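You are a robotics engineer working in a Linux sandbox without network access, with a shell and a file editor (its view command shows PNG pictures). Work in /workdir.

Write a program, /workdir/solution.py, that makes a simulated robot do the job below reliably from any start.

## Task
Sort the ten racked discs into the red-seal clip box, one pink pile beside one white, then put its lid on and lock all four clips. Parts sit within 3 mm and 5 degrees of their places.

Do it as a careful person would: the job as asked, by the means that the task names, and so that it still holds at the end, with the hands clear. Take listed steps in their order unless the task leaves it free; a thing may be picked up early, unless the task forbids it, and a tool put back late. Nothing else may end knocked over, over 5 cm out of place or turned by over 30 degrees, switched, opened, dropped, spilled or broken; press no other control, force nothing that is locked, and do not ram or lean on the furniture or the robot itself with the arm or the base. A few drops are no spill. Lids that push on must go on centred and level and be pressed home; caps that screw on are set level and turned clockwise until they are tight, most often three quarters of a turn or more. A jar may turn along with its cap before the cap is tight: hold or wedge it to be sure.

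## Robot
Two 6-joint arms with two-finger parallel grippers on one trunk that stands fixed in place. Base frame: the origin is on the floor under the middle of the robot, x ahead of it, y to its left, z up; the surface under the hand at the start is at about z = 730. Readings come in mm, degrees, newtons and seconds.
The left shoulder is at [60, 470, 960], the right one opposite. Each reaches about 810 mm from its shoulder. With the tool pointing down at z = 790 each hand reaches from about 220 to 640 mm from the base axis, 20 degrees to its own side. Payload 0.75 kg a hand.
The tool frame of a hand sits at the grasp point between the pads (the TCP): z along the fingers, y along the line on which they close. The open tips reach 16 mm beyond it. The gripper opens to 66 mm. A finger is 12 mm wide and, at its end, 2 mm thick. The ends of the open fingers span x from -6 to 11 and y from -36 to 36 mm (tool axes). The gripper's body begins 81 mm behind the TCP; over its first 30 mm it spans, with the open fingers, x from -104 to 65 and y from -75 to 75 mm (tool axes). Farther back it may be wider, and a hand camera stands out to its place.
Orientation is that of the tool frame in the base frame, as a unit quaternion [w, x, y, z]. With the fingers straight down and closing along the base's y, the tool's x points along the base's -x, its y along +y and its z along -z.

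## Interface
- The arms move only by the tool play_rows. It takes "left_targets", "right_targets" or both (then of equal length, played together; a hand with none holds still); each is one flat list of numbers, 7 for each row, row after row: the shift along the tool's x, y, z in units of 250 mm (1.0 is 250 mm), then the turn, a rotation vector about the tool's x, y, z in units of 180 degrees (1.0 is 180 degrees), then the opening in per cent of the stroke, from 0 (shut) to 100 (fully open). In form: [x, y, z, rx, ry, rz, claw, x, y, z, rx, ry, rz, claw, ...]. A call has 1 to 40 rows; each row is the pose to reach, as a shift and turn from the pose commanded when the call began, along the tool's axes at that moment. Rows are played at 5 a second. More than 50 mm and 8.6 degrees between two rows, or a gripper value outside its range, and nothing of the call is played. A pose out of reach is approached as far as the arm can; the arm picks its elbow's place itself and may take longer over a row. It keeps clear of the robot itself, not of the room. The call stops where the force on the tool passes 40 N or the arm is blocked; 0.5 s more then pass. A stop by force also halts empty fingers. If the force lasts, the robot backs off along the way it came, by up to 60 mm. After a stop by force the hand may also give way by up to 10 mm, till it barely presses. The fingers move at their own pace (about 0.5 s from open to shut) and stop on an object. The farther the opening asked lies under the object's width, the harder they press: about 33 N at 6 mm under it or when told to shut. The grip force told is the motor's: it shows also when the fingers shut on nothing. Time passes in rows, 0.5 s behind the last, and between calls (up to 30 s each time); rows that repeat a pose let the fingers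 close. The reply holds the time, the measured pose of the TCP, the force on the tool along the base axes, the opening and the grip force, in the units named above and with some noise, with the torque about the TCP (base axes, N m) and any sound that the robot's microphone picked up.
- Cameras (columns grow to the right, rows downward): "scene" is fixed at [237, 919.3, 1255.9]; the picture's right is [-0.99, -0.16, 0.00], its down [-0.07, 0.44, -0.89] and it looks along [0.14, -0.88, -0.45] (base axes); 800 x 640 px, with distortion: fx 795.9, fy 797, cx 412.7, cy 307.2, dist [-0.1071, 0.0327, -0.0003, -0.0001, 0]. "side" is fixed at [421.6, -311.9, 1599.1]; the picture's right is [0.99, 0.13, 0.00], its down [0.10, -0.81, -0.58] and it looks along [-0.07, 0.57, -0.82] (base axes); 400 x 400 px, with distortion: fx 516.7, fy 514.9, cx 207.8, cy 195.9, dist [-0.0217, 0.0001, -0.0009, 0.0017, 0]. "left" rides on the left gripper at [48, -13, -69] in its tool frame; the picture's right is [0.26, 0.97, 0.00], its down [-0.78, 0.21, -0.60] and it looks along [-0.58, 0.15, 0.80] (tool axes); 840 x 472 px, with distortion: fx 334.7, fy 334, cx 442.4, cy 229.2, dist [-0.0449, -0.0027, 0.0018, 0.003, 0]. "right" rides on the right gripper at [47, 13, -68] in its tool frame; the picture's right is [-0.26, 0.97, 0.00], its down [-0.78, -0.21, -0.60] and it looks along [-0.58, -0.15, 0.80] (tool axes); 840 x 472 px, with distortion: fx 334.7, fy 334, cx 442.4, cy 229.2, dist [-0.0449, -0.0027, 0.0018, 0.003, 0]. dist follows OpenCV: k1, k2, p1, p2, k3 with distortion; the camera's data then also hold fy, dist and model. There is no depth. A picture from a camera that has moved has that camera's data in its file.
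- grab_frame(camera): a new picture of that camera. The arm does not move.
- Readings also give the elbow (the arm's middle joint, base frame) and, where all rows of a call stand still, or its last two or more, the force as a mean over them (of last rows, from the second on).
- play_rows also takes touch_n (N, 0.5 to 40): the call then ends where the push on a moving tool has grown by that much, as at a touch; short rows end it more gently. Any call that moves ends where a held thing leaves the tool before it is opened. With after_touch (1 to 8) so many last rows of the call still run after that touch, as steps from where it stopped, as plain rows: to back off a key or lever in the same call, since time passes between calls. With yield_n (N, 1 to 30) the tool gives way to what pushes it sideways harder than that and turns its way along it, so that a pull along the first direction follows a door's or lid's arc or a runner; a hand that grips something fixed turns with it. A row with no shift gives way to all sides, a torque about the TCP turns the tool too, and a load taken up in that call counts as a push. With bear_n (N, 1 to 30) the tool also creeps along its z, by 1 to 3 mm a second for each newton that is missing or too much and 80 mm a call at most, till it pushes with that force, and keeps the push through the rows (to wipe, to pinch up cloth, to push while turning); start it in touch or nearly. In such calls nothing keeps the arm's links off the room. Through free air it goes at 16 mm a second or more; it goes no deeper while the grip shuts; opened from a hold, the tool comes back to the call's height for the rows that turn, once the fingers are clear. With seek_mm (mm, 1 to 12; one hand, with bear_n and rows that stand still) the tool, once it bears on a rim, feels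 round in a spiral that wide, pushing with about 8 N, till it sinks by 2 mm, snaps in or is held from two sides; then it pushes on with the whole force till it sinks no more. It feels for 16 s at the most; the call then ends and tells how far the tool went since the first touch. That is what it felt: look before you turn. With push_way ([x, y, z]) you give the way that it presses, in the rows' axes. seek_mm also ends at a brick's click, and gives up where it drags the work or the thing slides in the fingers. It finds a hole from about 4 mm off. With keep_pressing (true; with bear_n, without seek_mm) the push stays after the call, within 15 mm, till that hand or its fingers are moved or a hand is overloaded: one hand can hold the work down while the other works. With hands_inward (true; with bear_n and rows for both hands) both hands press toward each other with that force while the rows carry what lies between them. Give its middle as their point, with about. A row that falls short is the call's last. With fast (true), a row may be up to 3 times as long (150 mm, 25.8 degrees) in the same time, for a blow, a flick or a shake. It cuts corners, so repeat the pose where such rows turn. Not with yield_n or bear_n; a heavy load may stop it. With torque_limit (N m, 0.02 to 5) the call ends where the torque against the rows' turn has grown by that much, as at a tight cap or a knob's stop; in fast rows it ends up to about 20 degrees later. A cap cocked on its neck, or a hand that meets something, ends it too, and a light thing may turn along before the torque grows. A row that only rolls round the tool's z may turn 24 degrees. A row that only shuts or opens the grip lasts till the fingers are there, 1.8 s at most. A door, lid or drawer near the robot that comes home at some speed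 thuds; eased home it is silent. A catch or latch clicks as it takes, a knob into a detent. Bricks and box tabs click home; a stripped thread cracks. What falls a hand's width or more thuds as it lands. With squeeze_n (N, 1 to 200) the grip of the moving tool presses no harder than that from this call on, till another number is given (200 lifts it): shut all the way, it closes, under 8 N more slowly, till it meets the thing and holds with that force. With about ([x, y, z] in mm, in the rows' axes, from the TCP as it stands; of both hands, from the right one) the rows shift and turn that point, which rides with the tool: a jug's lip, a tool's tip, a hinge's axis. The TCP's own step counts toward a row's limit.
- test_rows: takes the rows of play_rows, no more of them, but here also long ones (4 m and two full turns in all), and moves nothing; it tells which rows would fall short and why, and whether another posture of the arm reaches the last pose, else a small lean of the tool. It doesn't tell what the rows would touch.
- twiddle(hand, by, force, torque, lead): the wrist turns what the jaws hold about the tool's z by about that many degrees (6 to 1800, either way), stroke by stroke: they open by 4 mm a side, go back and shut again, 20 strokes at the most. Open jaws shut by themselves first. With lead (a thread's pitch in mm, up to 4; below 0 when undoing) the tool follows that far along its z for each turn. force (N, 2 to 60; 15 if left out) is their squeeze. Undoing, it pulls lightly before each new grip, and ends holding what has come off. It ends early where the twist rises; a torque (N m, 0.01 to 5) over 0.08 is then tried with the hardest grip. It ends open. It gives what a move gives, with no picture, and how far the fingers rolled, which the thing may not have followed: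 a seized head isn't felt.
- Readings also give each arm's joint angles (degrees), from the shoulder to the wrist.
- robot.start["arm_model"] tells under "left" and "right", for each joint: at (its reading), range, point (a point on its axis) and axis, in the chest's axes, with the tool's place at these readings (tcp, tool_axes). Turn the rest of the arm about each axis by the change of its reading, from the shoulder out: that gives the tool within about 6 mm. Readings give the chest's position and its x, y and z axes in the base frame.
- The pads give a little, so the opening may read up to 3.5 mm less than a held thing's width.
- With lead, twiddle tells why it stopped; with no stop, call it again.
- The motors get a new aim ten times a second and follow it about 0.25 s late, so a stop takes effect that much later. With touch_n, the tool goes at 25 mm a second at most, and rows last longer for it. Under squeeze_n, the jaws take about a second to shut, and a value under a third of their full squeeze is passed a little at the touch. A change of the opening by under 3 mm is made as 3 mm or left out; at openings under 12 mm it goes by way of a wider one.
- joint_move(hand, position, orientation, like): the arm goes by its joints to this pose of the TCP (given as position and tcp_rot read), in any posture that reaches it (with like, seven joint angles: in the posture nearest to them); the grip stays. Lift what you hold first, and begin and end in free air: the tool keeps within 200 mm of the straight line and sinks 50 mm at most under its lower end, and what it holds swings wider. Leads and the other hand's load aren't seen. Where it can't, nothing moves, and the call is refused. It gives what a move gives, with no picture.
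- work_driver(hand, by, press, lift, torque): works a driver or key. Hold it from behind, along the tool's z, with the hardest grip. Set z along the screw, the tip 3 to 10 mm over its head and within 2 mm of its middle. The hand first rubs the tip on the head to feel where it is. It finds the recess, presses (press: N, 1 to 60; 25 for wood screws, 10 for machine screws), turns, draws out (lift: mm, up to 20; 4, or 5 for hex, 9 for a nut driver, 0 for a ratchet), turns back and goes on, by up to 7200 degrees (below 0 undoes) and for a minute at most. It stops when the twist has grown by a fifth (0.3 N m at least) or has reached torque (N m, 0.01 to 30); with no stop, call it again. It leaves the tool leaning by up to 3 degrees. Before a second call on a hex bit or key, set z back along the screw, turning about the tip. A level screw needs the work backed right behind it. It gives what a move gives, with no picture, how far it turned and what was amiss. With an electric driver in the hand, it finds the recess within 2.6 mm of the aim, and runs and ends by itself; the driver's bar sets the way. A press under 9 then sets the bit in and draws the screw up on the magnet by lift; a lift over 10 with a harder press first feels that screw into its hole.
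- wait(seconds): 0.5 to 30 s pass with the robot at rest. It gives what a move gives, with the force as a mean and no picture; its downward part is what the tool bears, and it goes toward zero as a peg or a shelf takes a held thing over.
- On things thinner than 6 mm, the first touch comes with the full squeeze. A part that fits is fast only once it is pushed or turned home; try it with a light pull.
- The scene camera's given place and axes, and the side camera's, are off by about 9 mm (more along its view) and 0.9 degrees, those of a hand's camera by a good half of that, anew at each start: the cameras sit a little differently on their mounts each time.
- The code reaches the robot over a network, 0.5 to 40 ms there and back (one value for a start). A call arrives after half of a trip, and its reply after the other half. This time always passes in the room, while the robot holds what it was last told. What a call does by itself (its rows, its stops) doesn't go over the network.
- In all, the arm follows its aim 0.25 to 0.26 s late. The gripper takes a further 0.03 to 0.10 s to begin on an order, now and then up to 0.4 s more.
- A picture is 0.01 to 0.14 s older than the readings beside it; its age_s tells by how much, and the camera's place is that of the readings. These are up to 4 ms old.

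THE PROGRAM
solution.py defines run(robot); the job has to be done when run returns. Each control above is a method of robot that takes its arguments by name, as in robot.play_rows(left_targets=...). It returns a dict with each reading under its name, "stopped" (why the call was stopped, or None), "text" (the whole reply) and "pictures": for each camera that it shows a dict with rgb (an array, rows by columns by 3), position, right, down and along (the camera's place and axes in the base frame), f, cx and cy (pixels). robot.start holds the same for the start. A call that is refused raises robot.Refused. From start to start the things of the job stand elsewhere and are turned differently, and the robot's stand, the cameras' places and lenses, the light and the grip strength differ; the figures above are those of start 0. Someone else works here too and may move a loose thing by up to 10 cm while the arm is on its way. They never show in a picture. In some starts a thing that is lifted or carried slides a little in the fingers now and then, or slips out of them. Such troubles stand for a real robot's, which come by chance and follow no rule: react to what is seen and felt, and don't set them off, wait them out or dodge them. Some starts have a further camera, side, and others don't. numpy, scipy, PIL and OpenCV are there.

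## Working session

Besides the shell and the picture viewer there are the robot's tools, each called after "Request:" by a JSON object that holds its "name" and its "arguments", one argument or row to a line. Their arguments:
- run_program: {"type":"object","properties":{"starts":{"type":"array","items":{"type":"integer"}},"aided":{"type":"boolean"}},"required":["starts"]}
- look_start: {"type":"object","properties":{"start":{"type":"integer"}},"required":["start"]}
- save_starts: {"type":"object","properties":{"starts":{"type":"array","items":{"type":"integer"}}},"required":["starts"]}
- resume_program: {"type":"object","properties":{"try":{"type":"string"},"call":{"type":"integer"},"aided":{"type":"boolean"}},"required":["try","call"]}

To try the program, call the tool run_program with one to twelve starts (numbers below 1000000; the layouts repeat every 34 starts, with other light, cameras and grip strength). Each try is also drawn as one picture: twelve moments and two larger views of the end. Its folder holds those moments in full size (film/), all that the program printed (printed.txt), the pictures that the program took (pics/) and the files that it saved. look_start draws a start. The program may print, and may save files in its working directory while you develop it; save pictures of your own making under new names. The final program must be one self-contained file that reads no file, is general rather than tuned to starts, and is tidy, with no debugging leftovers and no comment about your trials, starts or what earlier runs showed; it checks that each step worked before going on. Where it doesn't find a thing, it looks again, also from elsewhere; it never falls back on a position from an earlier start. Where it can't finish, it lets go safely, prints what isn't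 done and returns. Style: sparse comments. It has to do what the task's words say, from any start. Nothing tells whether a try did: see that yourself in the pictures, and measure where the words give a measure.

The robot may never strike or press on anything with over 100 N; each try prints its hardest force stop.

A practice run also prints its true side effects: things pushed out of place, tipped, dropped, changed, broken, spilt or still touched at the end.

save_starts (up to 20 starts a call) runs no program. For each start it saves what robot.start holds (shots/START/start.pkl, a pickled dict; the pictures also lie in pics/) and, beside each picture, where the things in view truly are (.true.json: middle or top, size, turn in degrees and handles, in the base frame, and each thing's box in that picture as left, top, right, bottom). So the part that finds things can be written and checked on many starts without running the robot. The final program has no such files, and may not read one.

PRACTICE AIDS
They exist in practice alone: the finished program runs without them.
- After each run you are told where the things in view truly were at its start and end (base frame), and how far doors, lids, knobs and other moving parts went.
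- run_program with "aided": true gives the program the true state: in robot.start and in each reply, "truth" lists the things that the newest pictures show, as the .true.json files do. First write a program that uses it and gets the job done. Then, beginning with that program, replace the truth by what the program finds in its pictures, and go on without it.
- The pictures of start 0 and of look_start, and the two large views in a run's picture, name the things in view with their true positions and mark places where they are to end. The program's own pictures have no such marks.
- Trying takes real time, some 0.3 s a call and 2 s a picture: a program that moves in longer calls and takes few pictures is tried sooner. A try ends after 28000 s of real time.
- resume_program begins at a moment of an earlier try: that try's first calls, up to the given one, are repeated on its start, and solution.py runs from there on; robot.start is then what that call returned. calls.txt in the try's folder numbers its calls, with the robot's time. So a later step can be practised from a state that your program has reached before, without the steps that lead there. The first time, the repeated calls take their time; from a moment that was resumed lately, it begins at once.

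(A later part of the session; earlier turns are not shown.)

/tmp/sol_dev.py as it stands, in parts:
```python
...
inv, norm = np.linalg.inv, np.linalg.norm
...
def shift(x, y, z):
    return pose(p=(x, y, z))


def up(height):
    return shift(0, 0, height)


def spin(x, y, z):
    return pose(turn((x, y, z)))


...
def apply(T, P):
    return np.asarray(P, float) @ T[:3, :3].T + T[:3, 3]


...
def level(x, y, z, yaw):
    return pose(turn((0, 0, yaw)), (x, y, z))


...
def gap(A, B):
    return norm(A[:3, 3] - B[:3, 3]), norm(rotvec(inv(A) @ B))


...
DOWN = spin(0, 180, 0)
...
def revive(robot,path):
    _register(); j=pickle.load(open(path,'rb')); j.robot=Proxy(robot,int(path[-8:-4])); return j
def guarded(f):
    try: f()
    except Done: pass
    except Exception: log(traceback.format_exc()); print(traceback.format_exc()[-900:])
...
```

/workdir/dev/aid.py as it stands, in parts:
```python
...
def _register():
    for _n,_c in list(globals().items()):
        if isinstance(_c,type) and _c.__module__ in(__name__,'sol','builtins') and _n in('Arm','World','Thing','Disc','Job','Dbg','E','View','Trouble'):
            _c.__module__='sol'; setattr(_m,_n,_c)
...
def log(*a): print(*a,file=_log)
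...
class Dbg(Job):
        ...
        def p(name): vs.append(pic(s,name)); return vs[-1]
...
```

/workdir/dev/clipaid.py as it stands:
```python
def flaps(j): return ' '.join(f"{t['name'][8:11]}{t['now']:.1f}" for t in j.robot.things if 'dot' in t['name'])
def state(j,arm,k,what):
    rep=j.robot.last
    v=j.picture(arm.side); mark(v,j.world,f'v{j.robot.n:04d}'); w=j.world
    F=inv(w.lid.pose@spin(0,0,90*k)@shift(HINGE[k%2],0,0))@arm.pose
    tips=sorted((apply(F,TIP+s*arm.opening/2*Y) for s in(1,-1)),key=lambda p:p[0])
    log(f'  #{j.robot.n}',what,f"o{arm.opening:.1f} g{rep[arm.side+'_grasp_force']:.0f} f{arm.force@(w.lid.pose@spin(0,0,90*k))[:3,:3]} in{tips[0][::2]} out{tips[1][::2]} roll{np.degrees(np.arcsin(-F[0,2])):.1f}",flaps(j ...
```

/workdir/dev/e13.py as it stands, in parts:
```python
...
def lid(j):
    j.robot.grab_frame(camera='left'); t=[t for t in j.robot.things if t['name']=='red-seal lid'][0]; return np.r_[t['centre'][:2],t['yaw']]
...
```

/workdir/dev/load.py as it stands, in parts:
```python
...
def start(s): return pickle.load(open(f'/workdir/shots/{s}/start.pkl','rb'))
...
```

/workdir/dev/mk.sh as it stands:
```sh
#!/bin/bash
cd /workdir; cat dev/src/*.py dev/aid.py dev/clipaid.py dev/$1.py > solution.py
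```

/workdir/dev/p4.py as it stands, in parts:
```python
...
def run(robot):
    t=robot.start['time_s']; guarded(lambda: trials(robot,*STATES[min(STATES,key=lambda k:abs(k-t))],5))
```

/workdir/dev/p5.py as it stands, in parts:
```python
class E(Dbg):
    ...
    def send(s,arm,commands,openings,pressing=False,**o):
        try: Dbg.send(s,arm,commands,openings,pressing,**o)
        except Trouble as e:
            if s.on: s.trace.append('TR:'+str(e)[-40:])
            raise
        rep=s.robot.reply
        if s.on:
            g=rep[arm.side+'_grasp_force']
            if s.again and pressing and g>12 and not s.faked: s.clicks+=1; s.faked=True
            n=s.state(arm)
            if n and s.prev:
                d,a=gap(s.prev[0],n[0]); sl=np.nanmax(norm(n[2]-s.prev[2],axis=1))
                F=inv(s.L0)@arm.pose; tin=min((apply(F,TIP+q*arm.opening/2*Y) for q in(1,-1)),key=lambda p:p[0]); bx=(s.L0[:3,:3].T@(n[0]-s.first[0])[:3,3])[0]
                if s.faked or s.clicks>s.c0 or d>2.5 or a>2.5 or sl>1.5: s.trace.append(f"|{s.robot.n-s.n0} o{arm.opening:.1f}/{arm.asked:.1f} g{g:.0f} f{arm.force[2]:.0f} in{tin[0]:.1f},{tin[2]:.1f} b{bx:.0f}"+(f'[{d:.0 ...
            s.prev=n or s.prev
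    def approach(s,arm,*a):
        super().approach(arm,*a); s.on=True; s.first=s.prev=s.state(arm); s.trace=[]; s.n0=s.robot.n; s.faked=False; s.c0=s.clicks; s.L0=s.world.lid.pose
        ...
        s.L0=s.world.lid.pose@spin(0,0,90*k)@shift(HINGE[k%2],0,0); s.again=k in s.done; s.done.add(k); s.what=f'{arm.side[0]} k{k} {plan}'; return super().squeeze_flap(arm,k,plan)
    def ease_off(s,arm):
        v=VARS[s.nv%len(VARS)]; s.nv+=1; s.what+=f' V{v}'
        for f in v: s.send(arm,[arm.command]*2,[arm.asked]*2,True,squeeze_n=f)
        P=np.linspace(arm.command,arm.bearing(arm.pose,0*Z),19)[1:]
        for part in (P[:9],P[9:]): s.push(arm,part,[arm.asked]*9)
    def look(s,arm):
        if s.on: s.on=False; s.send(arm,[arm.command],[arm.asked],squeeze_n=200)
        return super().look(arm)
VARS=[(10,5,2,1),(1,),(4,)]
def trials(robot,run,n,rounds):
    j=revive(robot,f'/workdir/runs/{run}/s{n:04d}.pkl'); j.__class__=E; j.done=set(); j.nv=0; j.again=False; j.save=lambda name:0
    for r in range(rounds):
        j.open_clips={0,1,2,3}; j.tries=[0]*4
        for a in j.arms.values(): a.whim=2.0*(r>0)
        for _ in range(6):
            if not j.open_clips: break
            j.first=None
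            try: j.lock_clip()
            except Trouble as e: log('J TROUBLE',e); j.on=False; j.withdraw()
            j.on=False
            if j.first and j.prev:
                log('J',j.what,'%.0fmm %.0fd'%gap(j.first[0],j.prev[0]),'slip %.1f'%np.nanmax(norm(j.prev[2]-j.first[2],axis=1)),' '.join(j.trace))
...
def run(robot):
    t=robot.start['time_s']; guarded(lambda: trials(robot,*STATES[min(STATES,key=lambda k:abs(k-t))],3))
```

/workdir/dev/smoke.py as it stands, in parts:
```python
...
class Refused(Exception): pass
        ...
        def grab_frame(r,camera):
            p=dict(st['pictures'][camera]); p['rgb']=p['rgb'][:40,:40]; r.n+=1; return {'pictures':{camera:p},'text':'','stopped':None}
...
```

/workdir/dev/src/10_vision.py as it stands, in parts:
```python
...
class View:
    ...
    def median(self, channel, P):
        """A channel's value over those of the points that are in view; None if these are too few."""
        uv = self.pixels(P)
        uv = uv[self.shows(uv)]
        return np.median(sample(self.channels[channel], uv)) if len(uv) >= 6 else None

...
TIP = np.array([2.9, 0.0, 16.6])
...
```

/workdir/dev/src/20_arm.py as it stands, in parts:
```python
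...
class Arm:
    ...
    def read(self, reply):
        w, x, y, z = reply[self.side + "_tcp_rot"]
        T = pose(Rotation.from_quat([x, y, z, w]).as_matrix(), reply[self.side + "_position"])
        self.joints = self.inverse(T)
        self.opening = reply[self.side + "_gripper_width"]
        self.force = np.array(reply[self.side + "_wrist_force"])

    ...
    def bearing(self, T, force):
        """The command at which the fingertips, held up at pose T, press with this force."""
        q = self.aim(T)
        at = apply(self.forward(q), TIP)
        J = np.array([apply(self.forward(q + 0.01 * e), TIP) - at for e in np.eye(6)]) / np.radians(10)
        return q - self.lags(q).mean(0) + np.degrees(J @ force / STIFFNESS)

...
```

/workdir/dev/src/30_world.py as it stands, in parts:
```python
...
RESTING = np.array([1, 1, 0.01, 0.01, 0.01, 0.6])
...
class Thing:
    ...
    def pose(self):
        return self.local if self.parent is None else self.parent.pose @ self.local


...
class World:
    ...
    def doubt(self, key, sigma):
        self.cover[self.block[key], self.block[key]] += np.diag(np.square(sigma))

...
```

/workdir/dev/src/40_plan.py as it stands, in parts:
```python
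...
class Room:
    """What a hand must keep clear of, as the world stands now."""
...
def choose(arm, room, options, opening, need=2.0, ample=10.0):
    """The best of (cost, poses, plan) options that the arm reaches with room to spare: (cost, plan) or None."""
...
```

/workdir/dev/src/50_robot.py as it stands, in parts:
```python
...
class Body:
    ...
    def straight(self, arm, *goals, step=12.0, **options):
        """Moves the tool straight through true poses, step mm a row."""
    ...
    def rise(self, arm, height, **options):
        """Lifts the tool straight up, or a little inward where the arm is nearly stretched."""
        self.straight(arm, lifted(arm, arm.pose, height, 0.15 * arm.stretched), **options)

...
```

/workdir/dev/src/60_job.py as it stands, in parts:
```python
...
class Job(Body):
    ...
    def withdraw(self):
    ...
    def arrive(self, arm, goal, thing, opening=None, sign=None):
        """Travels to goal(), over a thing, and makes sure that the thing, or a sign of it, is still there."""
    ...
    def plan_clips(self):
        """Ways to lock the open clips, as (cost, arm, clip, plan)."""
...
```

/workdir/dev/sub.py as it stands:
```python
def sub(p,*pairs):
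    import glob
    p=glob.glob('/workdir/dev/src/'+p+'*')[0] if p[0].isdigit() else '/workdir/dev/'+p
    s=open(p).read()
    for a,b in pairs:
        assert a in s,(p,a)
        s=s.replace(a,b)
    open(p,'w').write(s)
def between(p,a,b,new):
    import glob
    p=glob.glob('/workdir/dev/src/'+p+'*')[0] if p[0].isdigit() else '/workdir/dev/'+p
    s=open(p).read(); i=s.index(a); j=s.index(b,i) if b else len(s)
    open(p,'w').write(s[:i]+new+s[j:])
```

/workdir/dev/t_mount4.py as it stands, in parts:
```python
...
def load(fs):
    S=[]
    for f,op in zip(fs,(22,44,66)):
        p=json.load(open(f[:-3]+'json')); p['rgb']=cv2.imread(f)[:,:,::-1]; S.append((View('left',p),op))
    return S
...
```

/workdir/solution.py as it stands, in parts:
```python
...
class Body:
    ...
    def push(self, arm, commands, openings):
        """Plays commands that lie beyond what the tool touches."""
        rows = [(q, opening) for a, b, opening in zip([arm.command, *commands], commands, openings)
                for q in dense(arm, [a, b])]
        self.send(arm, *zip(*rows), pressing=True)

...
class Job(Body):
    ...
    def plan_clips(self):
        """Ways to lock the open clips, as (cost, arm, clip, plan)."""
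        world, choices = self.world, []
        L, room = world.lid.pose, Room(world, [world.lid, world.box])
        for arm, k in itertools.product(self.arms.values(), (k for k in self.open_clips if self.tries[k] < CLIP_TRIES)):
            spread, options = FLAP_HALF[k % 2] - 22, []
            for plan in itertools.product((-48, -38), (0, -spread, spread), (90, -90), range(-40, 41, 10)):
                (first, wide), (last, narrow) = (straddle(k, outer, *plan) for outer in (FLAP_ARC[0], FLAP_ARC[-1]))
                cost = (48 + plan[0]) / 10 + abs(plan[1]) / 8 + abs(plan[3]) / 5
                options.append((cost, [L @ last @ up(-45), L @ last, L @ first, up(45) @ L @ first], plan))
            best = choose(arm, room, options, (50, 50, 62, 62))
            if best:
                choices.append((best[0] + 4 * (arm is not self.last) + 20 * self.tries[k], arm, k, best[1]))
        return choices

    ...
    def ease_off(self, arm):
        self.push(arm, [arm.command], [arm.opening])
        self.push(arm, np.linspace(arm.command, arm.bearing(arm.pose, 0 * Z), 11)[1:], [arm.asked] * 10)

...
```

View /workdir/dev/m.png

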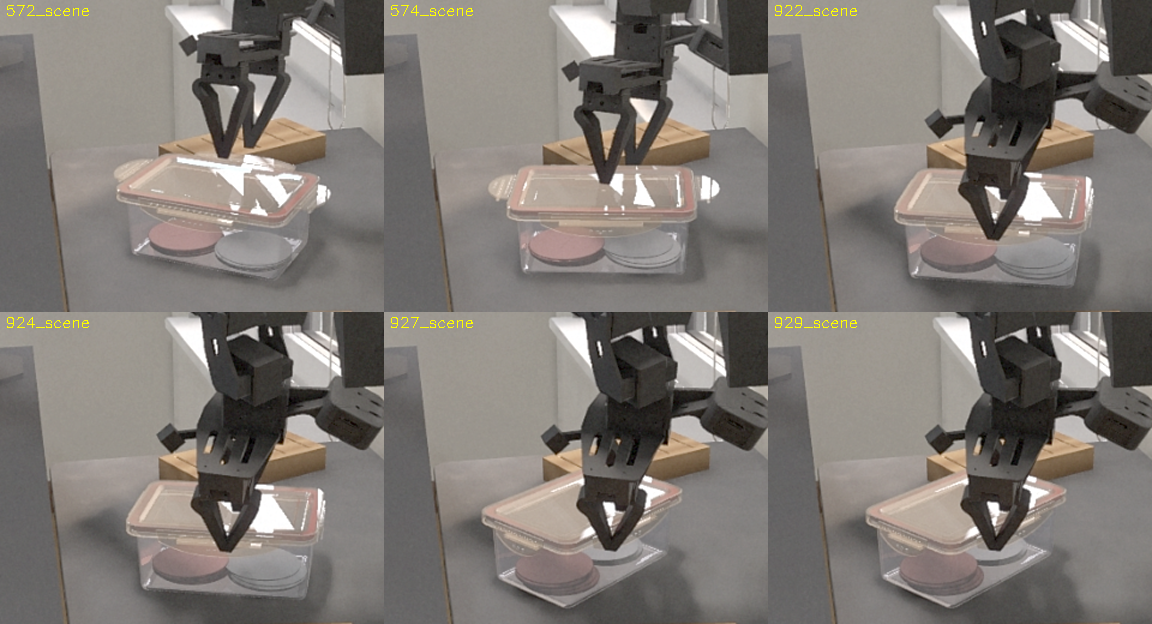

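```bash
cd /workdir; cat dev/load.py; cat dev/jolt.py | head -30; ls -d runs/06[0-4]* | wc -l
```

```text
import glob,pickle,json,time,sys
for _f in sorted(glob.glob('/workdir/dev/src/*.py')): exec(compile(open(_f).read(),_f,'exec'))
np.set_printoptions(precision=2,suppress=True,linewidth=170)
def start(s): return pickle.load(open(f'/workdir/shots/{s}/start.pkl','rb'))
def layout(s):
    th={}
    for f in glob.glob(f'/workdir/shots/{s%34}/pics/*.true.json'):
        for t in json.load(open(f))['things']: th[(t['name'],tuple(t['centre']))]=t
    th=list(th.values()); o={}
    for k,n,z in(('box','red-seal clip box',TABLE),('lid','red-seal lid',TABLE+LID_ON_BLOCK)):
        t=[t for t in th if t['name']==n][0]; o[k]=level(*t['centre'][:2],z,t['yaw'])
    ds=[t for t in th if t['name']=='greeting disc']; ds.sort(key=lambda t:-t['centre'][1])
    o['racks']=[level(*np.mean([t['centre'][:2] for t in g],0),TABLE,g[0]['yaw']) for g in(ds[:5],ds[5:])]
    return o
WALL=[635,635,685,685,585,585,585,535,585,585,635,635,635,585,585,585,585,585,685,585,585,585,585,585,585,585,585,685,635,735,635,585,585,585]
def perr(T,U): return np.r_[T[:2,3]-U[:2,3],(heading(T)-heading(U)+90)%180-90]
class E(Dbg):
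    def take(s,reply): s.robot.last=reply; super().take(reply)
    def st(j,arm,k,what):
        rep=j.robot.last; j.robot.grab_frame(camera=arm.side); w=j.world; T=j.robot.things
        if what=='touch': j.L0=w.lid.pose@spin(0,0,90*k)
        F=inv(j.L0@shift(HINGE[k%2],0,0))@arm.pose; R=j.L0[:3,:3]
        tips=sorted((apply(F,TIP+s*arm.opening/2*Y) for s in(1,-1)),key=lambda p:p[0])
        b=np.mean([t['centre'] for t in T if t['name'].startswith('red-seal')],0)@R
        ds=np.array(sorted((t['centre'] for t in T if t['name']=='greeting disc'),key=lambda c:c[2]))@R
        if what=='touch': j.b0,j.d0,j.nd=b,ds.mean(0) if len(ds) else 0,len(ds)
        d=(ds.mean(0)-j.d0-(b-j.b0))[0] if len(ds)==j.nd>0 else np.nan
        fl=[t['now'] for t in T if 'dot' in t['name'] and norm(np.array(t['pivot'])-apply(j.L0,(HINGE[k%2],0,0)))<25]
        log(f"J {what} o{arm.opening:.1f} g{rep[arm.side+'_grasp_force']:.0f} in{tips[0][0]:.1f},{tips[0][2]:.1f} out{tips[1][0]:.1f},{tips[1][2]:.1f} box{(b-j.b0)[0]:.1f} slip{d:.1f} top{(ds[-1]-ds.mean(0))[:2] if len(ds) else 0} f{fl[0] if fl else -1:.0f}",'CLICK'*('click' in rep['text']))
def resumed(robot):
    run,n=min(STATES,key=lambda k:norm(np.r_[robot.start['time_s']-STATES[k]]))
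    j=revive(robot,f'/workdir/runs/{run}/s{n:04d}.pkl'); j.__class__=E; j.nt=0; return j
STATES={('042_start7',437):573,('042_start0',355):459,('042_start21',373):489}
def clips(j,n=4):
    def go():
        for _ in range(n):
            if j.open_clips:
                try: j.lock_clip()
                except Trouble as e: log('J TROUBLE',e)
    guarded(go)
39
```

```bash
cd /workdir; cat > dev/t_jolt.py <<'E'
import os,re,sys
exec(open('/workdir/dev/load.py').read())
cwd=os.getcwd(); os.chdir('/tmp'); exec(open('/workdir/dev/aid.py').read()); os.chdir(cwd); _register()
def st(T):
    B=[t for t in T if t['name'].startswith('red-seal')]
    if not B: return None
    return level(*B[0]['centre'][:2],0,B[0]['yaw'])
def piles(T,F):
    ds=[apply(inv(F),t['centre']) for t in T if t['name']=='greeting disc']
    return np.array(sorted(ds,key=lambda p:(p[0]>0,p[2])))
for d in sorted(sum((glob.glob('/workdir/runs/'+g) for g in sys.argv[1:]),[])):
    steps=re.findall(r'== #(\d+) (\w+)',open(d+'/log.txt').read())
    for (n,name),(m,_) in zip(steps,steps[1:]):
        if name!='lock_clip': continue
        a,b=(pickle.load(open(f'{d}/s{int(i):04d}.pkl','rb')) for i in (n,m))
        ch=a.plan_clips()
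        if not ch: continue
        _,arm,k,plan=min(ch,key=lambda c:c[0])
        A,B=st(a.truth),st(b.truth)
        if A is None or B is None: continue
        if (inv(A)@B)[0,0]<0: B=B@spin(0,0,180)
        pa,pb=piles(a.truth,A),piles(b.truth,B)
        sl=norm((pa-pb)[:,:2],axis=1).max() if len(pa)==len(pb)>0 else np.nan
        print(d.split('/')[-1],n,arm.side[0],k,plan[0],round(plan[1]),plan[2],plan[3],'%.1f %.1f %.1f'%(*gap(A,B),sl),flush=True)
E
time python3 dev/t_jolt.py '06[0-4]*' > /tmp/jolt.txt 2>/tmp/err.txt; tail -3 /tmp/err.txt; wc -l /tmp/jolt.txt; python3 - <<'E'
import numpy as np
R=[l.split() for l in open('/tmp/jolt.txt')]
for name,f in (('lean',lambda r:abs(int(r[7]))),('k%2',lambda r:int(r[3])%2),('along',lambda r:r[5]!='0'),('inner',lambda r:r[4]),('k%2,lean0',lambda r:(int(r[3])%2,r[7]=='0'))):
    for v in sorted({f(r) for r in R}):
        A=np.array([[float(x) for x in r[8:]] for r in R if f(r)==v]); print(name,v,len(A),'move med %.1f >6:%d  turn>3:%d  slip n%d med %.1f >2.5:%d'%(np.median(A[:,0]),(A[:,0]>6).sum(),(A[:,1]>3).sum(),np.isfinite(A[:,2]).sum(),np.nanmedian(A[:,2]),(A[:,2]>2.5).sum()))
for r in R:
    if float(r[9])>3 or float(r[10])>2.5: print(*r)
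E
```

```text
144 /tmp/jolt.txt
lean 0 115 move med 2.2 >6:6  turn>3:5  slip n115 med 1.4 >2.5:11
lean 10 19 move med 3.0 >6:1  turn>3:0  slip n19 med 1.4 >2.5:0
lean 20 8 move med 2.5 >6:1  turn>3:1  slip n8 med 1.3 >2.5:1
lean 30 1 move med 6.7 >6:1  turn>3:0  slip n1 med 1.4 >2.5:0
lean 40 1 move med 6.7 >6:1  turn>3:0  slip n1 med 1.0 >2.5:0
k%2 0 72 move med 2.2 >6:5  turn>3:2  slip n72 med 1.4 >2.5:3
k%2 1 72 move med 3.0 >6:5  turn>3:4  slip n72 med 1.4 >2.5:9
along False 131 move med 2.2 >6:6  turn>3:5  slip n131 med 1.4 >2.5:11
along True 13 move med 3.6 >6:4  turn>3:1  slip n13 med 1.4 >2.5:1
inner -48 144 move med 2.8 >6:10  turn>3:6  slip n144 med 1.4 >2.5:12
k%2,lean0 (0, False) 19 move med 3.2 >6:4  turn>3:1  slip n19 med 1.2 >2.5:1
k%2,lean0 (0, True) 53 move med 2.2 >6:1  turn>3:1  slip n53 med 1.4 >2.5:2
k%2,lean0 (1, False) 10 move med 3.0 >6:0  turn>3:0  slip n10 med 1.4 >2.5:0
k%2,lean0 (1, True) 62 move med 3.0 >6:5  turn>3:4  slip n62 med 1.4 >2.5:9
060_start103 460 l 1 -48 0 90 0 23.0 4.0 8.6
060_start107 517 l 1 -48 0 90 0 3.6 0.0 2.8
060_start114 517 l 0 -48 0 90 0 6.3 5.0 8.1
062_start111 484 l 3 -48 0 -90 0 11.0 8.0 8.3
062_start111 510 l 2 -48 0 -90 -20 7.2 4.0 5.6
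062_start120 559 l 3 -48 0 90 0 4.2 0.0 4.1
063_start109 506 l 1 -48 -30 90 0 8.1 4.0 3.1
063_start113 505 r 3 -48 0 90 0 8.2 4.0 8.9
063_start147 481 r 2 -48 0 -90 0 2.2 0.0 4.2
064_start131 624 l 1 -48 0 90 0 4.0 1.0 2.7
064_start150 475 r 3 -48 0 90 0 3.0 3.0 2.6
064_start150 514 l 1 -48 0 90 0 4.2 2.0 3.4
real	0m21.355s
user	0m20.387s
sys	0m0.143s
```

```bash
cd /workdir; python3 - <<'E'
exec(open('dev/sub.py').read())
sub('60',('(90, -90), range(-40, 41, 10)):\n                (first','(90, -90), (-40, -30, -20, -12, 12, 20, 30, 40)):\n                (first'),
 ('self.push(arm, [arm.command], [arm.opening])\n','self.push(arm, [arm.command], [arm.opening - 1.2])\n'))
s=open('/workdir/dev/p5.py').read()
i=s.index("    def ease_off"); j=s.index("def trials")
s=s[:i]+s[j:]
s=s.replace("-t))],3))","-t))],5))").replace("if s.faked or s.clicks>s.c0 or d>2.5 or a>2.5 or sl>1.5:","if d>2.5 or a>1.5 or sl>1.9 or 'click' in rep['text']:").replace("d>2.5 or a>2.5 or sl>1.5 or n[1]>0","d>2.5 or a>1.5 or sl>1.9 or n[1]>0")
s=s.replace("{plan}'","{np.round(plan)}'")
open('/workdir/dev/p5.py','w').write(s)
E
dev/mk.sh p5; python3 -c "import ast;ast.parse(open('/workdir/solution.py').read())"
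```

```text
(no output)
```

Request:
{"name": "resume_program", "arguments": {
  "try": "062_start111",
  "call": 474,
  "aided": true
}}

```text
start 111: the program ran to its end; ended at 1201 s after 680 calls; force stops 0; side effects: none; picture: runs/079_start111/film.png
truly, at the start (base frame, mm): red-seal clip box middle [338.0, 102.0, 760.0], turned -42.0 degrees; greeting disc middle [340.0, 297.0, 775.0], turned -67.0 degrees; greeting disc middle [373.0, 311.0, 775.0], turned -67.0 degrees; greeting disc middle [406.0, 325.0, 775.0], turned -67.0 degrees; greeting disc middle [440.0, 339.0, 775.0], turned -67.0 degrees; greeting disc middle [473.0, 353.0, 775.0], turned -67.0 degrees; greeting disc middle [228.0, -94.0, 775.0], turned -99.0 degrees; greeting disc middle [263.0, -100.0, 775.0], turned -99.0 degrees; greeting disc middle [299.0, -106.0, 775.0], turned -99.0 degrees; greeting disc middle [334.0, -112.0, 775.0], turned -99.0 degrees; greeting disc middle [370.0, -118.0, 775.0], turned -99.0 degrees; red-seal lid middle [493.0, 10.0, 776.0], turned -111.0 degrees; red lid one-dot clip middle [460.0, -76.0, 780.0], turned to 0.0 degrees (shut 90.0, open 0.0); red lid four-dot clip middle [433.0, 33.0, 780.0], turned to 0.0 degrees (shut 90.0, open 0.0); disc rack middle [299.0, -106.0, 744.0], turned -99.0 degrees; disc rack middle [406.0, 325.0, 744.0], turned -67.0 degrees
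truly, at the end (base frame, mm): red-seal clip box middle [332.0, 102.0, 760.0], turned -14.0 degrees; greeting disc middle [299.0, 115.0, 734.0], turned -106.0 degrees; greeting disc middle [365.0, 90.0, 733.0], turned -120.0 degrees; greeting disc middle [298.0, 115.0, 733.0], turned -105.0 degrees; greeting disc middle [298.0, 115.0, 736.0], turned -104.0 degrees; greeting disc middle [365.0, 90.0, 735.0], turned -121.0 degrees; greeting disc middle [366.0, 90.0, 737.0], turned -96.0 degrees; greeting disc middle [298.0, 115.0, 737.0], turned -124.0 degrees; greeting disc middle [365.0, 90.0, 736.0], turned -102.0 degrees; greeting disc middle [298.0, 113.0, 739.0], turned -133.0 degrees; greeting disc middle [298.0, 114.0, 740.0], turned -146.0 degrees; red-seal lid middle [331.0, 102.0, 792.0], turned -15.0 degrees; red lid three-dot clip middle [249.0, 124.0, 785.0], turned to 77.4 degrees (shut 90.0, open 0.0); red lid four-dot clip middle [317.0, 49.0, 785.0], turned to 90.0 degrees (shut 90.0, open 0.0); red lid two-dot clip middle [347.0, 164.0, 798.0], turned to -14.9 degrees (shut 90.0, open 0.0); red lid one-dot clip middle [411.0, 81.0, 785.0], turned to 90.0 degrees (shut 90.0, open 0.0)
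truly, parts that move: red lid one-dot clip turns from 90 (shut) to 0 (open) degrees: 0 at the start, -14.7 to 90 on the way, 90 at the end; red lid four-dot clip turns from 90 (shut) to 0 (open) degrees: 0 at the start, 0 to 90 on the way, 90 at the end; red lid three-dot clip turns from 90 (shut) to 0 (open) degrees: 0 at the start, -14.7 to 90 on the way, 77.4 at the end; red lid two-dot clip turns from 90 (shut) to 0 (open) degrees: 0 at the start, -14.9 to 90 on the way, -14.9 at the end
```

```bash
cd /workdir; for d in runs/079*; do grep "^J" $d/log.txt | cut -c1-320; done
```

```text
J l k1 [-48   0  90  12] 2mm 6d slip 4.4 |18 o51.8/45.5 g20 f21 in-48.0,-0.7 b-1C |24 o50.8/50.6 g0 f-8 in-40.6,14.9 b-1[1mm 6d t0 s4.8]
J l k3 [-48   0 -90  12] 9mm 5d slip 2.9 |2 o60.8/60.8 g0 f10 in0.4,-9.9 b-4[4mm 6d t0 s3.6] |18 o51.7/45.5 g19 f22 in-49.2,-0.5 b-4C
J l k2 [-48   0 -90 -20] 21mm 2d slip 3.6 |16 o51.8/48.5 g9 f22 in-48.4,0.4 b-1C |22 o50.9/50.6 g0 f-6 in-44.5,12.3 b-21[19mm 1d t0 s3.7]
J l k0 [-48.  -7. -90.  40.] 7mm 0d slip 1.3 |18 o50.6/45.5 g16 f23 in-49.5,1.4 b-5C
J l k3 [-48   0 -90  12] 4mm 0d slip 0.9 
J l k1 [-48   0  90 -12] 3mm 2d slip 4.2 |20 o51.5/51.4 g1 f0 in-48.4,-0.0 b-3[2mm 3d t0 s3.7]
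J l k2 [-48   0 -90 -12] 2mm 0d slip 0.5 
J l k0 [-48.  -7. -90.  40.] 4mm 0d slip 0.7 
J l k1 [-48   0  90  12] 1mm 0d slip 0.9 
J l k3 [-48   0 -90  12] 3mm 0d slip 0.8 
J l k2 [-48   0 -90 -12] 3mm 1d slip 4.1 |20 o51.7/51.5 g0 f0 in-47.1,2.4 b-2[2mm 1d t0 s3.9]
J l k0 [-48   0 -90  40] 5mm 2d slip 2.4 |20 o52.6/52.3 g0 f-2 in-48.5,2.3 b-3[3mm 2d t0 s2.1]
J l k3 [-48   0 -90 -12] 2mm 0d slip 0.5 
J l k1 [-48   0  90  12] 1mm 4d slip 3.1 |22 o51.7/51.5 g0 f-8 in-44.3,11.0 b-0[0mm 4d t0 s3.3]
J l k2 [-48   0  90  12] 0mm 0d slip 0.9 
J l k0 [-48.  -7. -90.  40.] 4mm 0d slip 1.7 
J l k3 [-48   0 -90  12] 3mm 1d slip 0.8 
J l k1 [-48   0  90  12] 4mm 7d slip 4.6 |20 o52.0/51.9 g0 f-1 in-48.2,0.7 b-4[4mm 7d t0 s4.6]
J l k2 [-48   0 -90 -12] 2mm 0d slip 1.1 |14 o53.6/51.5 g7 f20 in-50.4,-0.5 b-1C
J l k0 [-48.  -7.  90.  12.] 0mm 1d slip 0.9 
```

```bash
cd /workdir; cat > dev/p6.py <<'E'
class E(Dbg):
    def state(j):
        j.robot.grab_frame(camera='scene'); T=j.robot.things
        B=[t for t in T if t['name']=='red-seal clip box'][0]; F=level(*B['centre'],B['yaw'])
        ds=sorted((apply(inv(F),t['centre']) for t in T if t['name']=='greeting disc'),key=lambda p:(p[0]>0,p[2]))
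        return F,np.array([np.mean([d[:2] for d in ds if d[0]*s>0] or [[np.nan]*2],0) for s in (1,-1)])
    def cycles(j,name,x,y,roll,opening,press,n):
        w=j.world; arm=j.arms['left']
        grips=[level(x,y,-2,yaw)@spin(roll,0,0)@DOWN@shift(*-TIP-(opening/2*Y*s if roll else 0*Y)) for yaw in range(0,360,90) for s in (1,-1)]
        grips=[G for G in grips if min(apply(G,TIP+q*opening/2*Y)[2] for q in (1,-1))>-2.1]
        best=choose(arm,Room(w,[w.lid,w.box]),[(0,[w.lid.pose@G,up(45)@w.lid.pose@G],G) for G in grips],opening)
        goal=lambda h=45: up(h)@w.lid.pose@best[1]
        j.arrive(arm,goal,w.lid,opening); j.approach(arm,goal,(24,),[w.lid]); j.straight(arm,goal(5),step=4)
        prev=j.state(); out=[]
        for i in range(n):
            for ph in 'dn':
                try:
                    if ph=='d': j.push(arm,[arm.bearing(goal(h),-f*Z) for h,f in ((3,0),(1,0),(0,0),(0,press/4),(0,press/2),(0,press*.75),(0,press))],[opening]*7)
                    else: j.push(arm,[arm.bearing(goal(h),-f*Z) for h,f in ((0,press*.75),(0,press/2),(0,press/4),(0,0),(2,0),(5,0),(8,0))],[opening]*7)
                except Trouble as e: out.append('TR')
                f=arm.force[2]; now=j.state(); d,a=gap(prev[0],now[0]); sl=np.nanmax(norm(now[1]-prev[1],axis=1)); prev=now
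                out.append(f'{ph}[{d:.0f}mm {a:.0f}d s{sl:.1f} f{f:.0f}]' if d>1.9 or a>1.5 or sl>1.5 else '.')
        log('J',name,''.join(out)); j.rise(arm,45,step=9); w.doubt(w.lid,4*RESTING); j.look(arm)
def trials(robot,run,n):
    j=revive(robot,f'/workdir/runs/{run}/s{n:04d}.pkl'); j.__class__=E; j.save=lambda name:0
    for r in range(4):
        for m in MODES:
            try: j.cycles(*m)
            except Trouble as e: log('J TROUBLE',e); j.withdraw()
MODES=[('one',0,6,18,30,20,6),('both',0,0,0,40,20,6),('onefar',35,0,18,30,20,6)]
STATES={583:('063_start113',505),548:('062_start111',474),647:('060_start114',517),572:('060_start103',446)}
def run(robot):
    t=robot.start['time_s']; guarded(lambda: trials(robot,*STATES[min(STATES,key=lambda k:abs(k-t))]))
E
dev/mk.sh p6; grep -n "^TIP\|FINGER_HULLS =" -A3 dev/src/*.py | head -20
```

```text
dev/src/10_vision.py:271:FINGER_HULLS = (np.array([(x, y, z) for x in (-2.5, 8.5) for y, z in ((-0.5, 17.5), (2.5, 17.5))]
dev/src/10_vision.py-272-                         + [(x, y, -21) for x in (-17, 16) for y in (3, 19)]),
dev/src/10_vision.py-273-                np.array([(x, y, z) for y in (4, 28) for x, z in
dev/src/10_vision.py-274-                          ((15, -21), (25, -33), (30, -44), (29, -54), (24, -62), (-30, -60), (-26, -46))]
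--
dev/src/10_vision.py:276:TIP = np.array([2.9, 0.0, 16.6])
dev/src/10_vision.py-277-
dev/src/10_vision.py-278-
dev/src/10_vision.py-279-def finger_outline(opening):
```

Request:
{"name": "resume_program", "arguments": {
  "try": "062_start111",
  "call": 474,
  "aided": true
}}

```text
start 111: the program ran to its end; ended at 951 s after 414 calls; force stops 0; side effects: none; picture: runs/080_start111/film.png
truly, at the start (base frame, mm): red-seal clip box middle [338.0, 102.0, 760.0], turned -42.0 degrees; greeting disc middle [340.0, 297.0, 775.0], turned -67.0 degrees; greeting disc middle [373.0, 311.0, 775.0], turned -67.0 degrees; greeting disc middle [406.0, 325.0, 775.0], turned -67.0 degrees; greeting disc middle [440.0, 339.0, 775.0], turned -67.0 degrees; greeting disc middle [473.0, 353.0, 775.0], turned -67.0 degrees; greeting disc middle [228.0, -94.0, 775.0], turned -99.0 degrees; greeting disc middle [263.0, -100.0, 775.0], turned -99.0 degrees; greeting disc middle [299.0, -106.0, 775.0], turned -99.0 degrees; greeting disc middle [334.0, -112.0, 775.0], turned -99.0 degrees; greeting disc middle [370.0, -118.0, 775.0], turned -99.0 degrees; red-seal lid middle [493.0, 10.0, 776.0], turned -111.0 degrees; red lid one-dot clip middle [460.0, -76.0, 780.0], turned to 0.0 degrees (shut 90.0, open 0.0); red lid four-dot clip middle [433.0, 33.0, 780.0], turned to 0.0 degrees (shut 90.0, open 0.0); disc rack middle [299.0, -106.0, 744.0], turned -99.0 degrees; disc rack middle [406.0, 325.0, 744.0], turned -67.0 degrees
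truly, at the end (base frame, mm): red-seal clip box middle [337.0, 183.0, 760.0], turned -175.0 degrees; greeting disc middle [372.0, 180.0, 734.0], turned 58.0 degrees; greeting disc middle [302.0, 182.0, 733.0], turned 66.0 degrees; greeting disc middle [372.0, 180.0, 733.0], turned 63.0 degrees; greeting disc middle [373.0, 180.0, 736.0], turned 75.0 degrees; greeting disc middle [302.0, 182.0, 735.0], turned 62.0 degrees; greeting disc middle [302.0, 179.0, 737.0], turned 95.0 degrees; greeting disc middle [373.0, 180.0, 737.0], turned 55.0 degrees; greeting disc middle [302.0, 180.0, 736.0], turned 87.0 degrees; greeting disc middle [373.0, 180.0, 739.0], turned 41.0 degrees; greeting disc middle [373.0, 180.0, 740.0], turned 18.0 degrees; red-seal lid middle [338.0, 183.0, 792.0], turned -176.0 degrees; red lid one-dot clip middle [245.0, 176.0, 795.0], turned to 0.1 degrees (shut 90.0, open 0.0); red lid four-dot clip middle [333.0, 248.0, 795.0], turned to 0.2 degrees (shut 90.0, open 0.0); red lid two-dot clip middle [343.0, 119.0, 795.0], turned to 0.2 degrees (shut 90.0, open 0.0); red lid three-dot clip middle [430.0, 190.0, 795.0], turned to 0.1 degrees (shut 90.0, open 0.0)
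truly, parts that move: red lid one-dot clip turns from 90 (shut) to 0 (open) degrees: 0 at the start, 0 to 0.1 on the way, 0.1 at the end; red lid four-dot clip turns from 90 (shut) to 0 (open) degrees: 0 at the start, 0 to 0.2 on the way, 0.2 at the end; red lid three-dot clip turns from 90 (shut) to 0 (open) degrees: 0 at the start, 0 to 0.1 on the way, 0.1 at the end; red lid two-dot clip turns from 90 (shut) to 0 (open) degrees: 0 at the start, 0 to 0.2 on the way, 0.2 at the end
```

```bash
cd /workdir; for d in runs/080*; do grep "^J" $d/log.txt | cut -c1-320; done
```

```text
J one ...........n[70mm 141d s7.4 f-3]
J both .n[4mm 6d s5.7 f-5]..........
J onefar ............
J one ...........n[2mm 7d s5.1 f-5]
J both .....n[2mm 0d s1.0 f-7]......
J onefar ............
J one ..........d[2mm 8d s5.3 f24].
J both .......n[2mm 0d s0.9 f-8]...n[2mm 1d s1.2 f-6]
J onefar ............
J one ............
J both .n[3mm 10d s4.6 f-5].n[2mm 0d s1.0 f-8]........
J onefar ............
```

```bash
cd /workdir; python3 - <<'E'
s=open('/workdir/dev/p6.py').read()
i=s.index("            for ph in 'dn':"); j=s.index("        log('J',name")
s=s[:i]+'''            seq=((3,0),(0,0),(0,.3),(0,.6),(0,1),(0,1),(0,.7),(0,.45),(0,.2),(0,0),(2,0),(5,0),(7,0))*3
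            try: j.push(arm,[arm.bearing(goal(h),-f*press*Z) for h,f in seq],[opening]*39)
            except Trouble as e: out.append('TR')
            now=j.state(); d,a=gap(prev[0],now[0]); sl=np.nanmax(norm(now[1]-prev[1],axis=1)); prev=now
            out.append(f'[{d:.0f}mm {a:.0f}d s{sl:.1f}]' if d>2.9 or a>2.5 or sl>1.5 else '.')
            if d>5 or a>5 or out[-2:-1]==['TR']: break
'''+s[j:]
s=s.replace("MODES=[('one',0,6,18,30,20,6),('both',0,0,0,40,20,6),('onefar',35,0,18,30,20,6)]","MODES=[(f'{x},{y}',x,y,18,30,20,5) for x,y in ((0,6),(15,6),(32,6),(35,0),(0,30))]")
s=s.replace("log('J',name,''.join(out));","RES.setdefault(name,[]).append(''.join(out));").replace("def trials","RES={}\ndef trials").replace("j.withdraw()\n","j.withdraw()\n    for k,v in RES.items(): log('J',k,'|'.join(v))\n")
open('/workdir/dev/p6.py','w').write(s)
E
dev/mk.sh p6; python3 -c "import ast;ast.parse(open('/workdir/solution.py').read())"
```

```text
(no output)
```

Request:
{"name": "resume_program", "arguments": {
  "try": "062_start111",
  "call": 474,
  "aided": true
}}

```text
start 111: the program ran to its end; ended at 1369 s after 369 calls; force stops 3, the hardest at 40 N; side effects: none; picture: runs/081_start111/film.png
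truly, at the start (base frame, mm): red-seal clip box middle [338.0, 102.0, 760.0], turned -42.0 degrees; greeting disc middle [340.0, 297.0, 775.0], turned -67.0 degrees; greeting disc middle [373.0, 311.0, 775.0], turned -67.0 degrees; greeting disc middle [406.0, 325.0, 775.0], turned -67.0 degrees; greeting disc middle [440.0, 339.0, 775.0], turned -67.0 degrees; greeting disc middle [473.0, 353.0, 775.0], turned -67.0 degrees; greeting disc middle [228.0, -94.0, 775.0], turned -99.0 degrees; greeting disc middle [263.0, -100.0, 775.0], turned -99.0 degrees; greeting disc middle [299.0, -106.0, 775.0], turned -99.0 degrees; greeting disc middle [334.0, -112.0, 775.0], turned -99.0 degrees; greeting disc middle [370.0, -118.0, 775.0], turned -99.0 degrees; red-seal lid middle [493.0, 10.0, 776.0], turned -111.0 degrees; red lid one-dot clip middle [460.0, -76.0, 780.0], turned to 0.0 degrees (shut 90.0, open 0.0); red lid four-dot clip middle [433.0, 33.0, 780.0], turned to 0.0 degrees (shut 90.0, open 0.0); disc rack middle [299.0, -106.0, 744.0], turned -99.0 degrees; disc rack middle [406.0, 325.0, 744.0], turned -67.0 degrees
truly, at the end (base frame, mm): red-seal clip box middle [340.0, 129.0, 760.0], turned 23.0 degrees; greeting disc middle [307.0, 119.0, 734.0], turned -77.0 degrees; greeting disc middle [373.0, 138.0, 734.0], turned -80.0 degrees; greeting disc middle [306.0, 119.0, 733.0], turned -75.0 degrees; greeting disc middle [306.0, 119.0, 736.0], turned -76.0 degrees; greeting disc middle [374.0, 138.0, 736.0], turned -82.0 degrees; greeting disc middle [374.0, 139.0, 739.0], turned -58.0 degrees; greeting disc middle [306.0, 119.0, 737.0], turned -96.0 degrees; greeting disc middle [374.0, 139.0, 737.0], turned -65.0 degrees; greeting disc middle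 [306.0, 119.0, 739.0], turned -107.0 degrees; greeting disc middle [306.0, 118.0, 740.0], turned -123.0 degrees; red-seal lid middle [340.0, 128.0, 792.0], turned 22.0 degrees; red lid four-dot clip middle [365.0, 68.0, 795.0], turned to 0.4 degrees (shut 90.0, open 0.0); red lid two-dot clip middle [315.0, 188.0, 795.0], turned to 0.4 degrees (shut 90.0, open 0.0); red lid one-dot clip middle [425.0, 164.0, 795.0], turned to 0.2 degrees (shut 90.0, open 0.0); red lid three-dot clip middle [254.0, 93.0, 795.0], turned to 0.2 degrees (shut 90.0, open 0.0)
truly, parts that move: red lid one-dot clip turns from 90 (shut) to 0 (open) degrees: 0 at the start, 0 to 0.2 on the way, 0.2 at the end; red lid four-dot clip turns from 90 (shut) to 0 (open) degrees: 0 at the start, 0 to 0.4 on the way, 0.4 at the end; red lid three-dot clip turns from 90 (shut) to 0 (open) degrees: 0 at the start, 0 to 0.2 on the way, 0.2 at the end; red lid two-dot clip turns from 90 (shut) to 0 (open) degrees: 0 at the start, 0 to 0.4 on the way, 0.4 at the end
```

```bash
cd /workdir; for d in runs/081*; do grep "^J" $d/log.txt | cut -c1-320; done
```

```text
J 0,6 .....|.....|...[3mm 9d s4.8]|.....
J 15,6 .....|...[2mm 5d s3.0][2mm 6d s5.1]|.....|.[2mm 6d s2.9]
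J 32,6 .TR[2mm 6d s5.7]|.....|.[4mm 6d s1.9]|.[3mm 6d s3.4]
J 35,0 TR[3mm 3d s0.9]|...[4mm 6d s5.0]|[3mm 5d s5.4][4mm 6d s7.4]|.TR[3mm 1d s2.6]
J 0,30 .....|.....|.....|.....
```

View /workdir/start0/pics/000_scene.png

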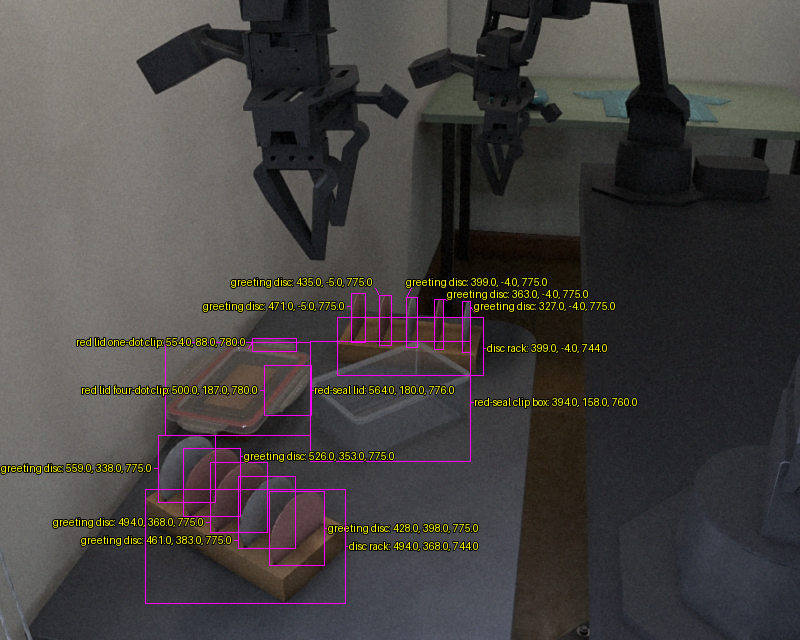

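```bash
cd /workdir; python3 -c "
import json;d=json.load(open('shots/0/pics/000_scene.true.json'));print(list(d)); 
seen=set()
for t in d['things']:
    if t['name'] not in seen: print(t); seen.add(t['name'])
print({k:v for k,v in d.items() if k!='things'})" | cut -c1-420
```

```text
['time_s', 'things']
{'name': 'red-seal clip box', 'centre': [394.0, 158.0, 760.0], 'size': [159.0, 104.0, 60.0], 'yaw': -133.0, 'tilt': 0, 'foot_top_z': [730.0, 790.0], 'box': [310, 341, 470, 461]}
{'name': 'greeting disc', 'centre': [428.0, 398.0, 775.0], 'size': [70.0, 70.0, 1.0], 'yaw': -115.0, 'tilt': 90, 'foot_top_z': [735.0, 814.0], 'box': [269, 491, 324, 565]}
{'name': 'red-seal lid', 'centre': [564.0, 180.0, 776.0], 'size': [165.0, 110.0, 10.0], 'yaw': -96.0, 'tilt': 0, 'foot_top_z': [771.0, 781.0], 'box': [165, 342, 310, 435]}
{'name': 'disc rack', 'centre': [399.0, -4.0, 744.0], 'size': [82.0, 180.0, 28.0], 'yaw': -90.0, 'tilt': 0, 'foot_top_z': [730.0, 758.0], 'box': [337, 317, 483, 375]}
{'name': 'red lid one-dot clip', 'centre': [554.0, 88.0, 780.0], 'handles': [[553.0, 80.0, 780.0]], 'moves': 'turns', 'axis': [0.99, -0.11, 0.0], 'pivot': [555.0, 98.0, 779.0], 'now': 0.0, 'shut_open': [90.0, 0.0], 'box': [252, 338, 296, 351]}
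{'name': 'red lid four-dot clip', 'centre': [500.0, 187.0, 780.0], 'handles': [[492.0, 188.0, 780.0]], 'moves': 'turns', 'axis': [-0.11, -0.99, 0.0], 'pivot': [510.0, 186.0, 779.0], 'now': 0.0, 'shut_open': [90.0, 0.0], 'box': [264, 365, 311, 415]}
{'time_s': 0.0}
```

```bash
cd /workdir; python3 - <<'E'
s=open('/workdir/dev/p6.py').read()
import re
s=re.sub(r"MODES=.*","MODES=[(f'{x},{y},{f}',x,y,18,30,f,5) for x,y,f in ((0,30,20),(0,20,20),(55,0,20),(35,0,8),(35,25,20))]",s)
s=s.replace("for r in range(4)","for r in range(5)")
open('/workdir/dev/p6.py','w').write(s)
E
dev/mk.sh p6; python3 -c "import ast;ast.parse(open('/workdir/solution.py').read())"
```

```text
(no output)
```

Request:
{"name": "resume_program", "arguments": {
  "try": "062_start111",
  "call": 474,
  "aided": true
}}

```text
start 111: the program ran to its end; ended at 1646 s after 482 calls; force stops 3, the hardest at 55 N; side effects: none; picture: runs/082_start111/film.png
truly, at the start (base frame, mm): red-seal clip box middle [338.0, 102.0, 760.0], turned -42.0 degrees; greeting disc middle [340.0, 297.0, 775.0], turned -67.0 degrees; greeting disc middle [373.0, 311.0, 775.0], turned -67.0 degrees; greeting disc middle [406.0, 325.0, 775.0], turned -67.0 degrees; greeting disc middle [440.0, 339.0, 775.0], turned -67.0 degrees; greeting disc middle [473.0, 353.0, 775.0], turned -67.0 degrees; greeting disc middle [228.0, -94.0, 775.0], turned -99.0 degrees; greeting disc middle [263.0, -100.0, 775.0], turned -99.0 degrees; greeting disc middle [299.0, -106.0, 775.0], turned -99.0 degrees; greeting disc middle [334.0, -112.0, 775.0], turned -99.0 degrees; greeting disc middle [370.0, -118.0, 775.0], turned -99.0 degrees; red-seal lid middle [493.0, 10.0, 776.0], turned -111.0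 degrees; red lid one-dot clip middle [460.0, -76.0, 780.0], turned to 0.0 degrees (shut 90.0, open 0.0); red lid four-dot clip middle [433.0, 33.0, 780.0], turned to 0.0 degrees (shut 90.0, open 0.0); disc rack middle [299.0, -106.0, 744.0], turned -99.0 degrees; disc rack middle [406.0, 325.0, 744.0], turned -67.0 degrees
truly, at the end (base frame, mm): red-seal clip box middle [351.0, 129.0, 760.0], turned -2.0 degrees; greeting disc middle [324.0, 132.0, 734.0], turned -94.0 degrees; greeting disc middle [376.0, 137.0, 736.0], turned -96.0 degrees; greeting disc middle [323.0, 132.0, 733.0], turned -93.0 degrees; greeting disc middle [325.0, 132.0, 736.0], turned -91.0 degrees; greeting disc middle [386.0, 135.0, 738.0], turned -90.0 degrees; greeting disc middle [361.0, 137.0, 743.0], turned -49.0 degrees; greeting disc middle [320.0, 131.0, 738.0], turned -93.0 degrees; greeting disc middle [386.0, 136.0, 739.0], turned -73.0 degrees; greeting disc middle [315.0, 133.0, 740.0], turned -115.0 degrees; greeting disc middle [315.0, 139.0, 741.0], turned -134.0 degrees; red-seal lid middle [350.0, 129.0, 792.0], turned -2.0 degrees; red lid four-dot clip middle [348.0, 64.0, 795.0], turned to 0.6 degrees (shut 90.0, open 0.0); red lid three-dot clip middle [258.0, 132.0, 795.0], turned to 0.3 degrees (shut 90.0, open 0.0); red lid two-dot clip middle [352.0, 194.0, 795.0], turned to 0.6 degrees (shut 90.0, open 0.0); red lid one-dot clip middle [442.0, 126.0, 795.0], turned to 0.3 degrees (shut 90.0, open 0.0)
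truly, parts that move: red lid one-dot clip turns from 90 (shut) to 0 (open) degrees: 0 at the start, 0 to 0.3 on the way, 0.3 at the end; red lid four-dot clip turns from 90 (shut) to 0 (open) degrees: 0 at the start, 0 to 0.6 on the way, 0.6 at the end; red lid three-dot clip turns from 90 (shut) to 0 (open) degrees: 0 at the start, 0 to 0.3 on the way, 0.3 at the end; red lid two-dot clip turns from 90 (shut) to 0 (open) degrees: 0 at the start, 0 to 0.6 on the way, 0.6 at the end
```

```bash
cd /workdir; for d in runs/082*; do grep "^J" $d/log.txt | cut -c1-320; done
```

```text
J 0,30,20 .....|.....|.....|.....|..[4mm 6d s7.1]
J 0,20,20 .....|.....|[3mm 4d s3.8]....|.....|[1mm 0d s1.7]..[4mm 7d s6.8]
J 55,0,20 .....|..TR[12mm 4d s11.7]|.....|..[7mm 8d s8.7]|...[4mm 3d s5.0].
J 35,0,8 ...[5mm 7d s7.0]|[4mm 5d s6.1][4mm 6d s8.2]|TR[4mm 6d s4.7]|[4mm 5d s5.7]|.[13mm 11d s14.6]
J 35,25,20 .....|.....|..TR[6mm 10d s16.0]|[4mm 5d s14.5]....|.....
```

```bash
cd /workdir; python3 - <<'E'
s=open('/workdir/dev/p6.py').read()
import re
s=re.sub(r"MODES=.*","MODES=[(f'{x},{y},{f}',x,y,18,30,f,5) for x,y,f in ((35,0,20),(0,6,20),(35,0,12))]",s)
s=re.sub(r"seq=.*","seq=((5,0),(0,1),(0,1),(0,1),(12,0),(12,0))*6",s).replace("[opening]*39","[opening]*36")
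s=s.replace("for r in range(5)","for r in range(4)")
open('/workdir/dev/p6.py','w').write(s)
E
dev/mk.sh p6; python3 -c "import ast;ast.parse(open('/workdir/solution.py').read())"; grep -n "seq" dev/p6.py
```

```text
16:            seq=((5,0),(0,1),(0,1),(0,1),(12,0),(12,0))*6
17:            try: j.push(arm,[arm.bearing(goal(h),-f*press*Z) for h,f in seq],[opening]*36)
```

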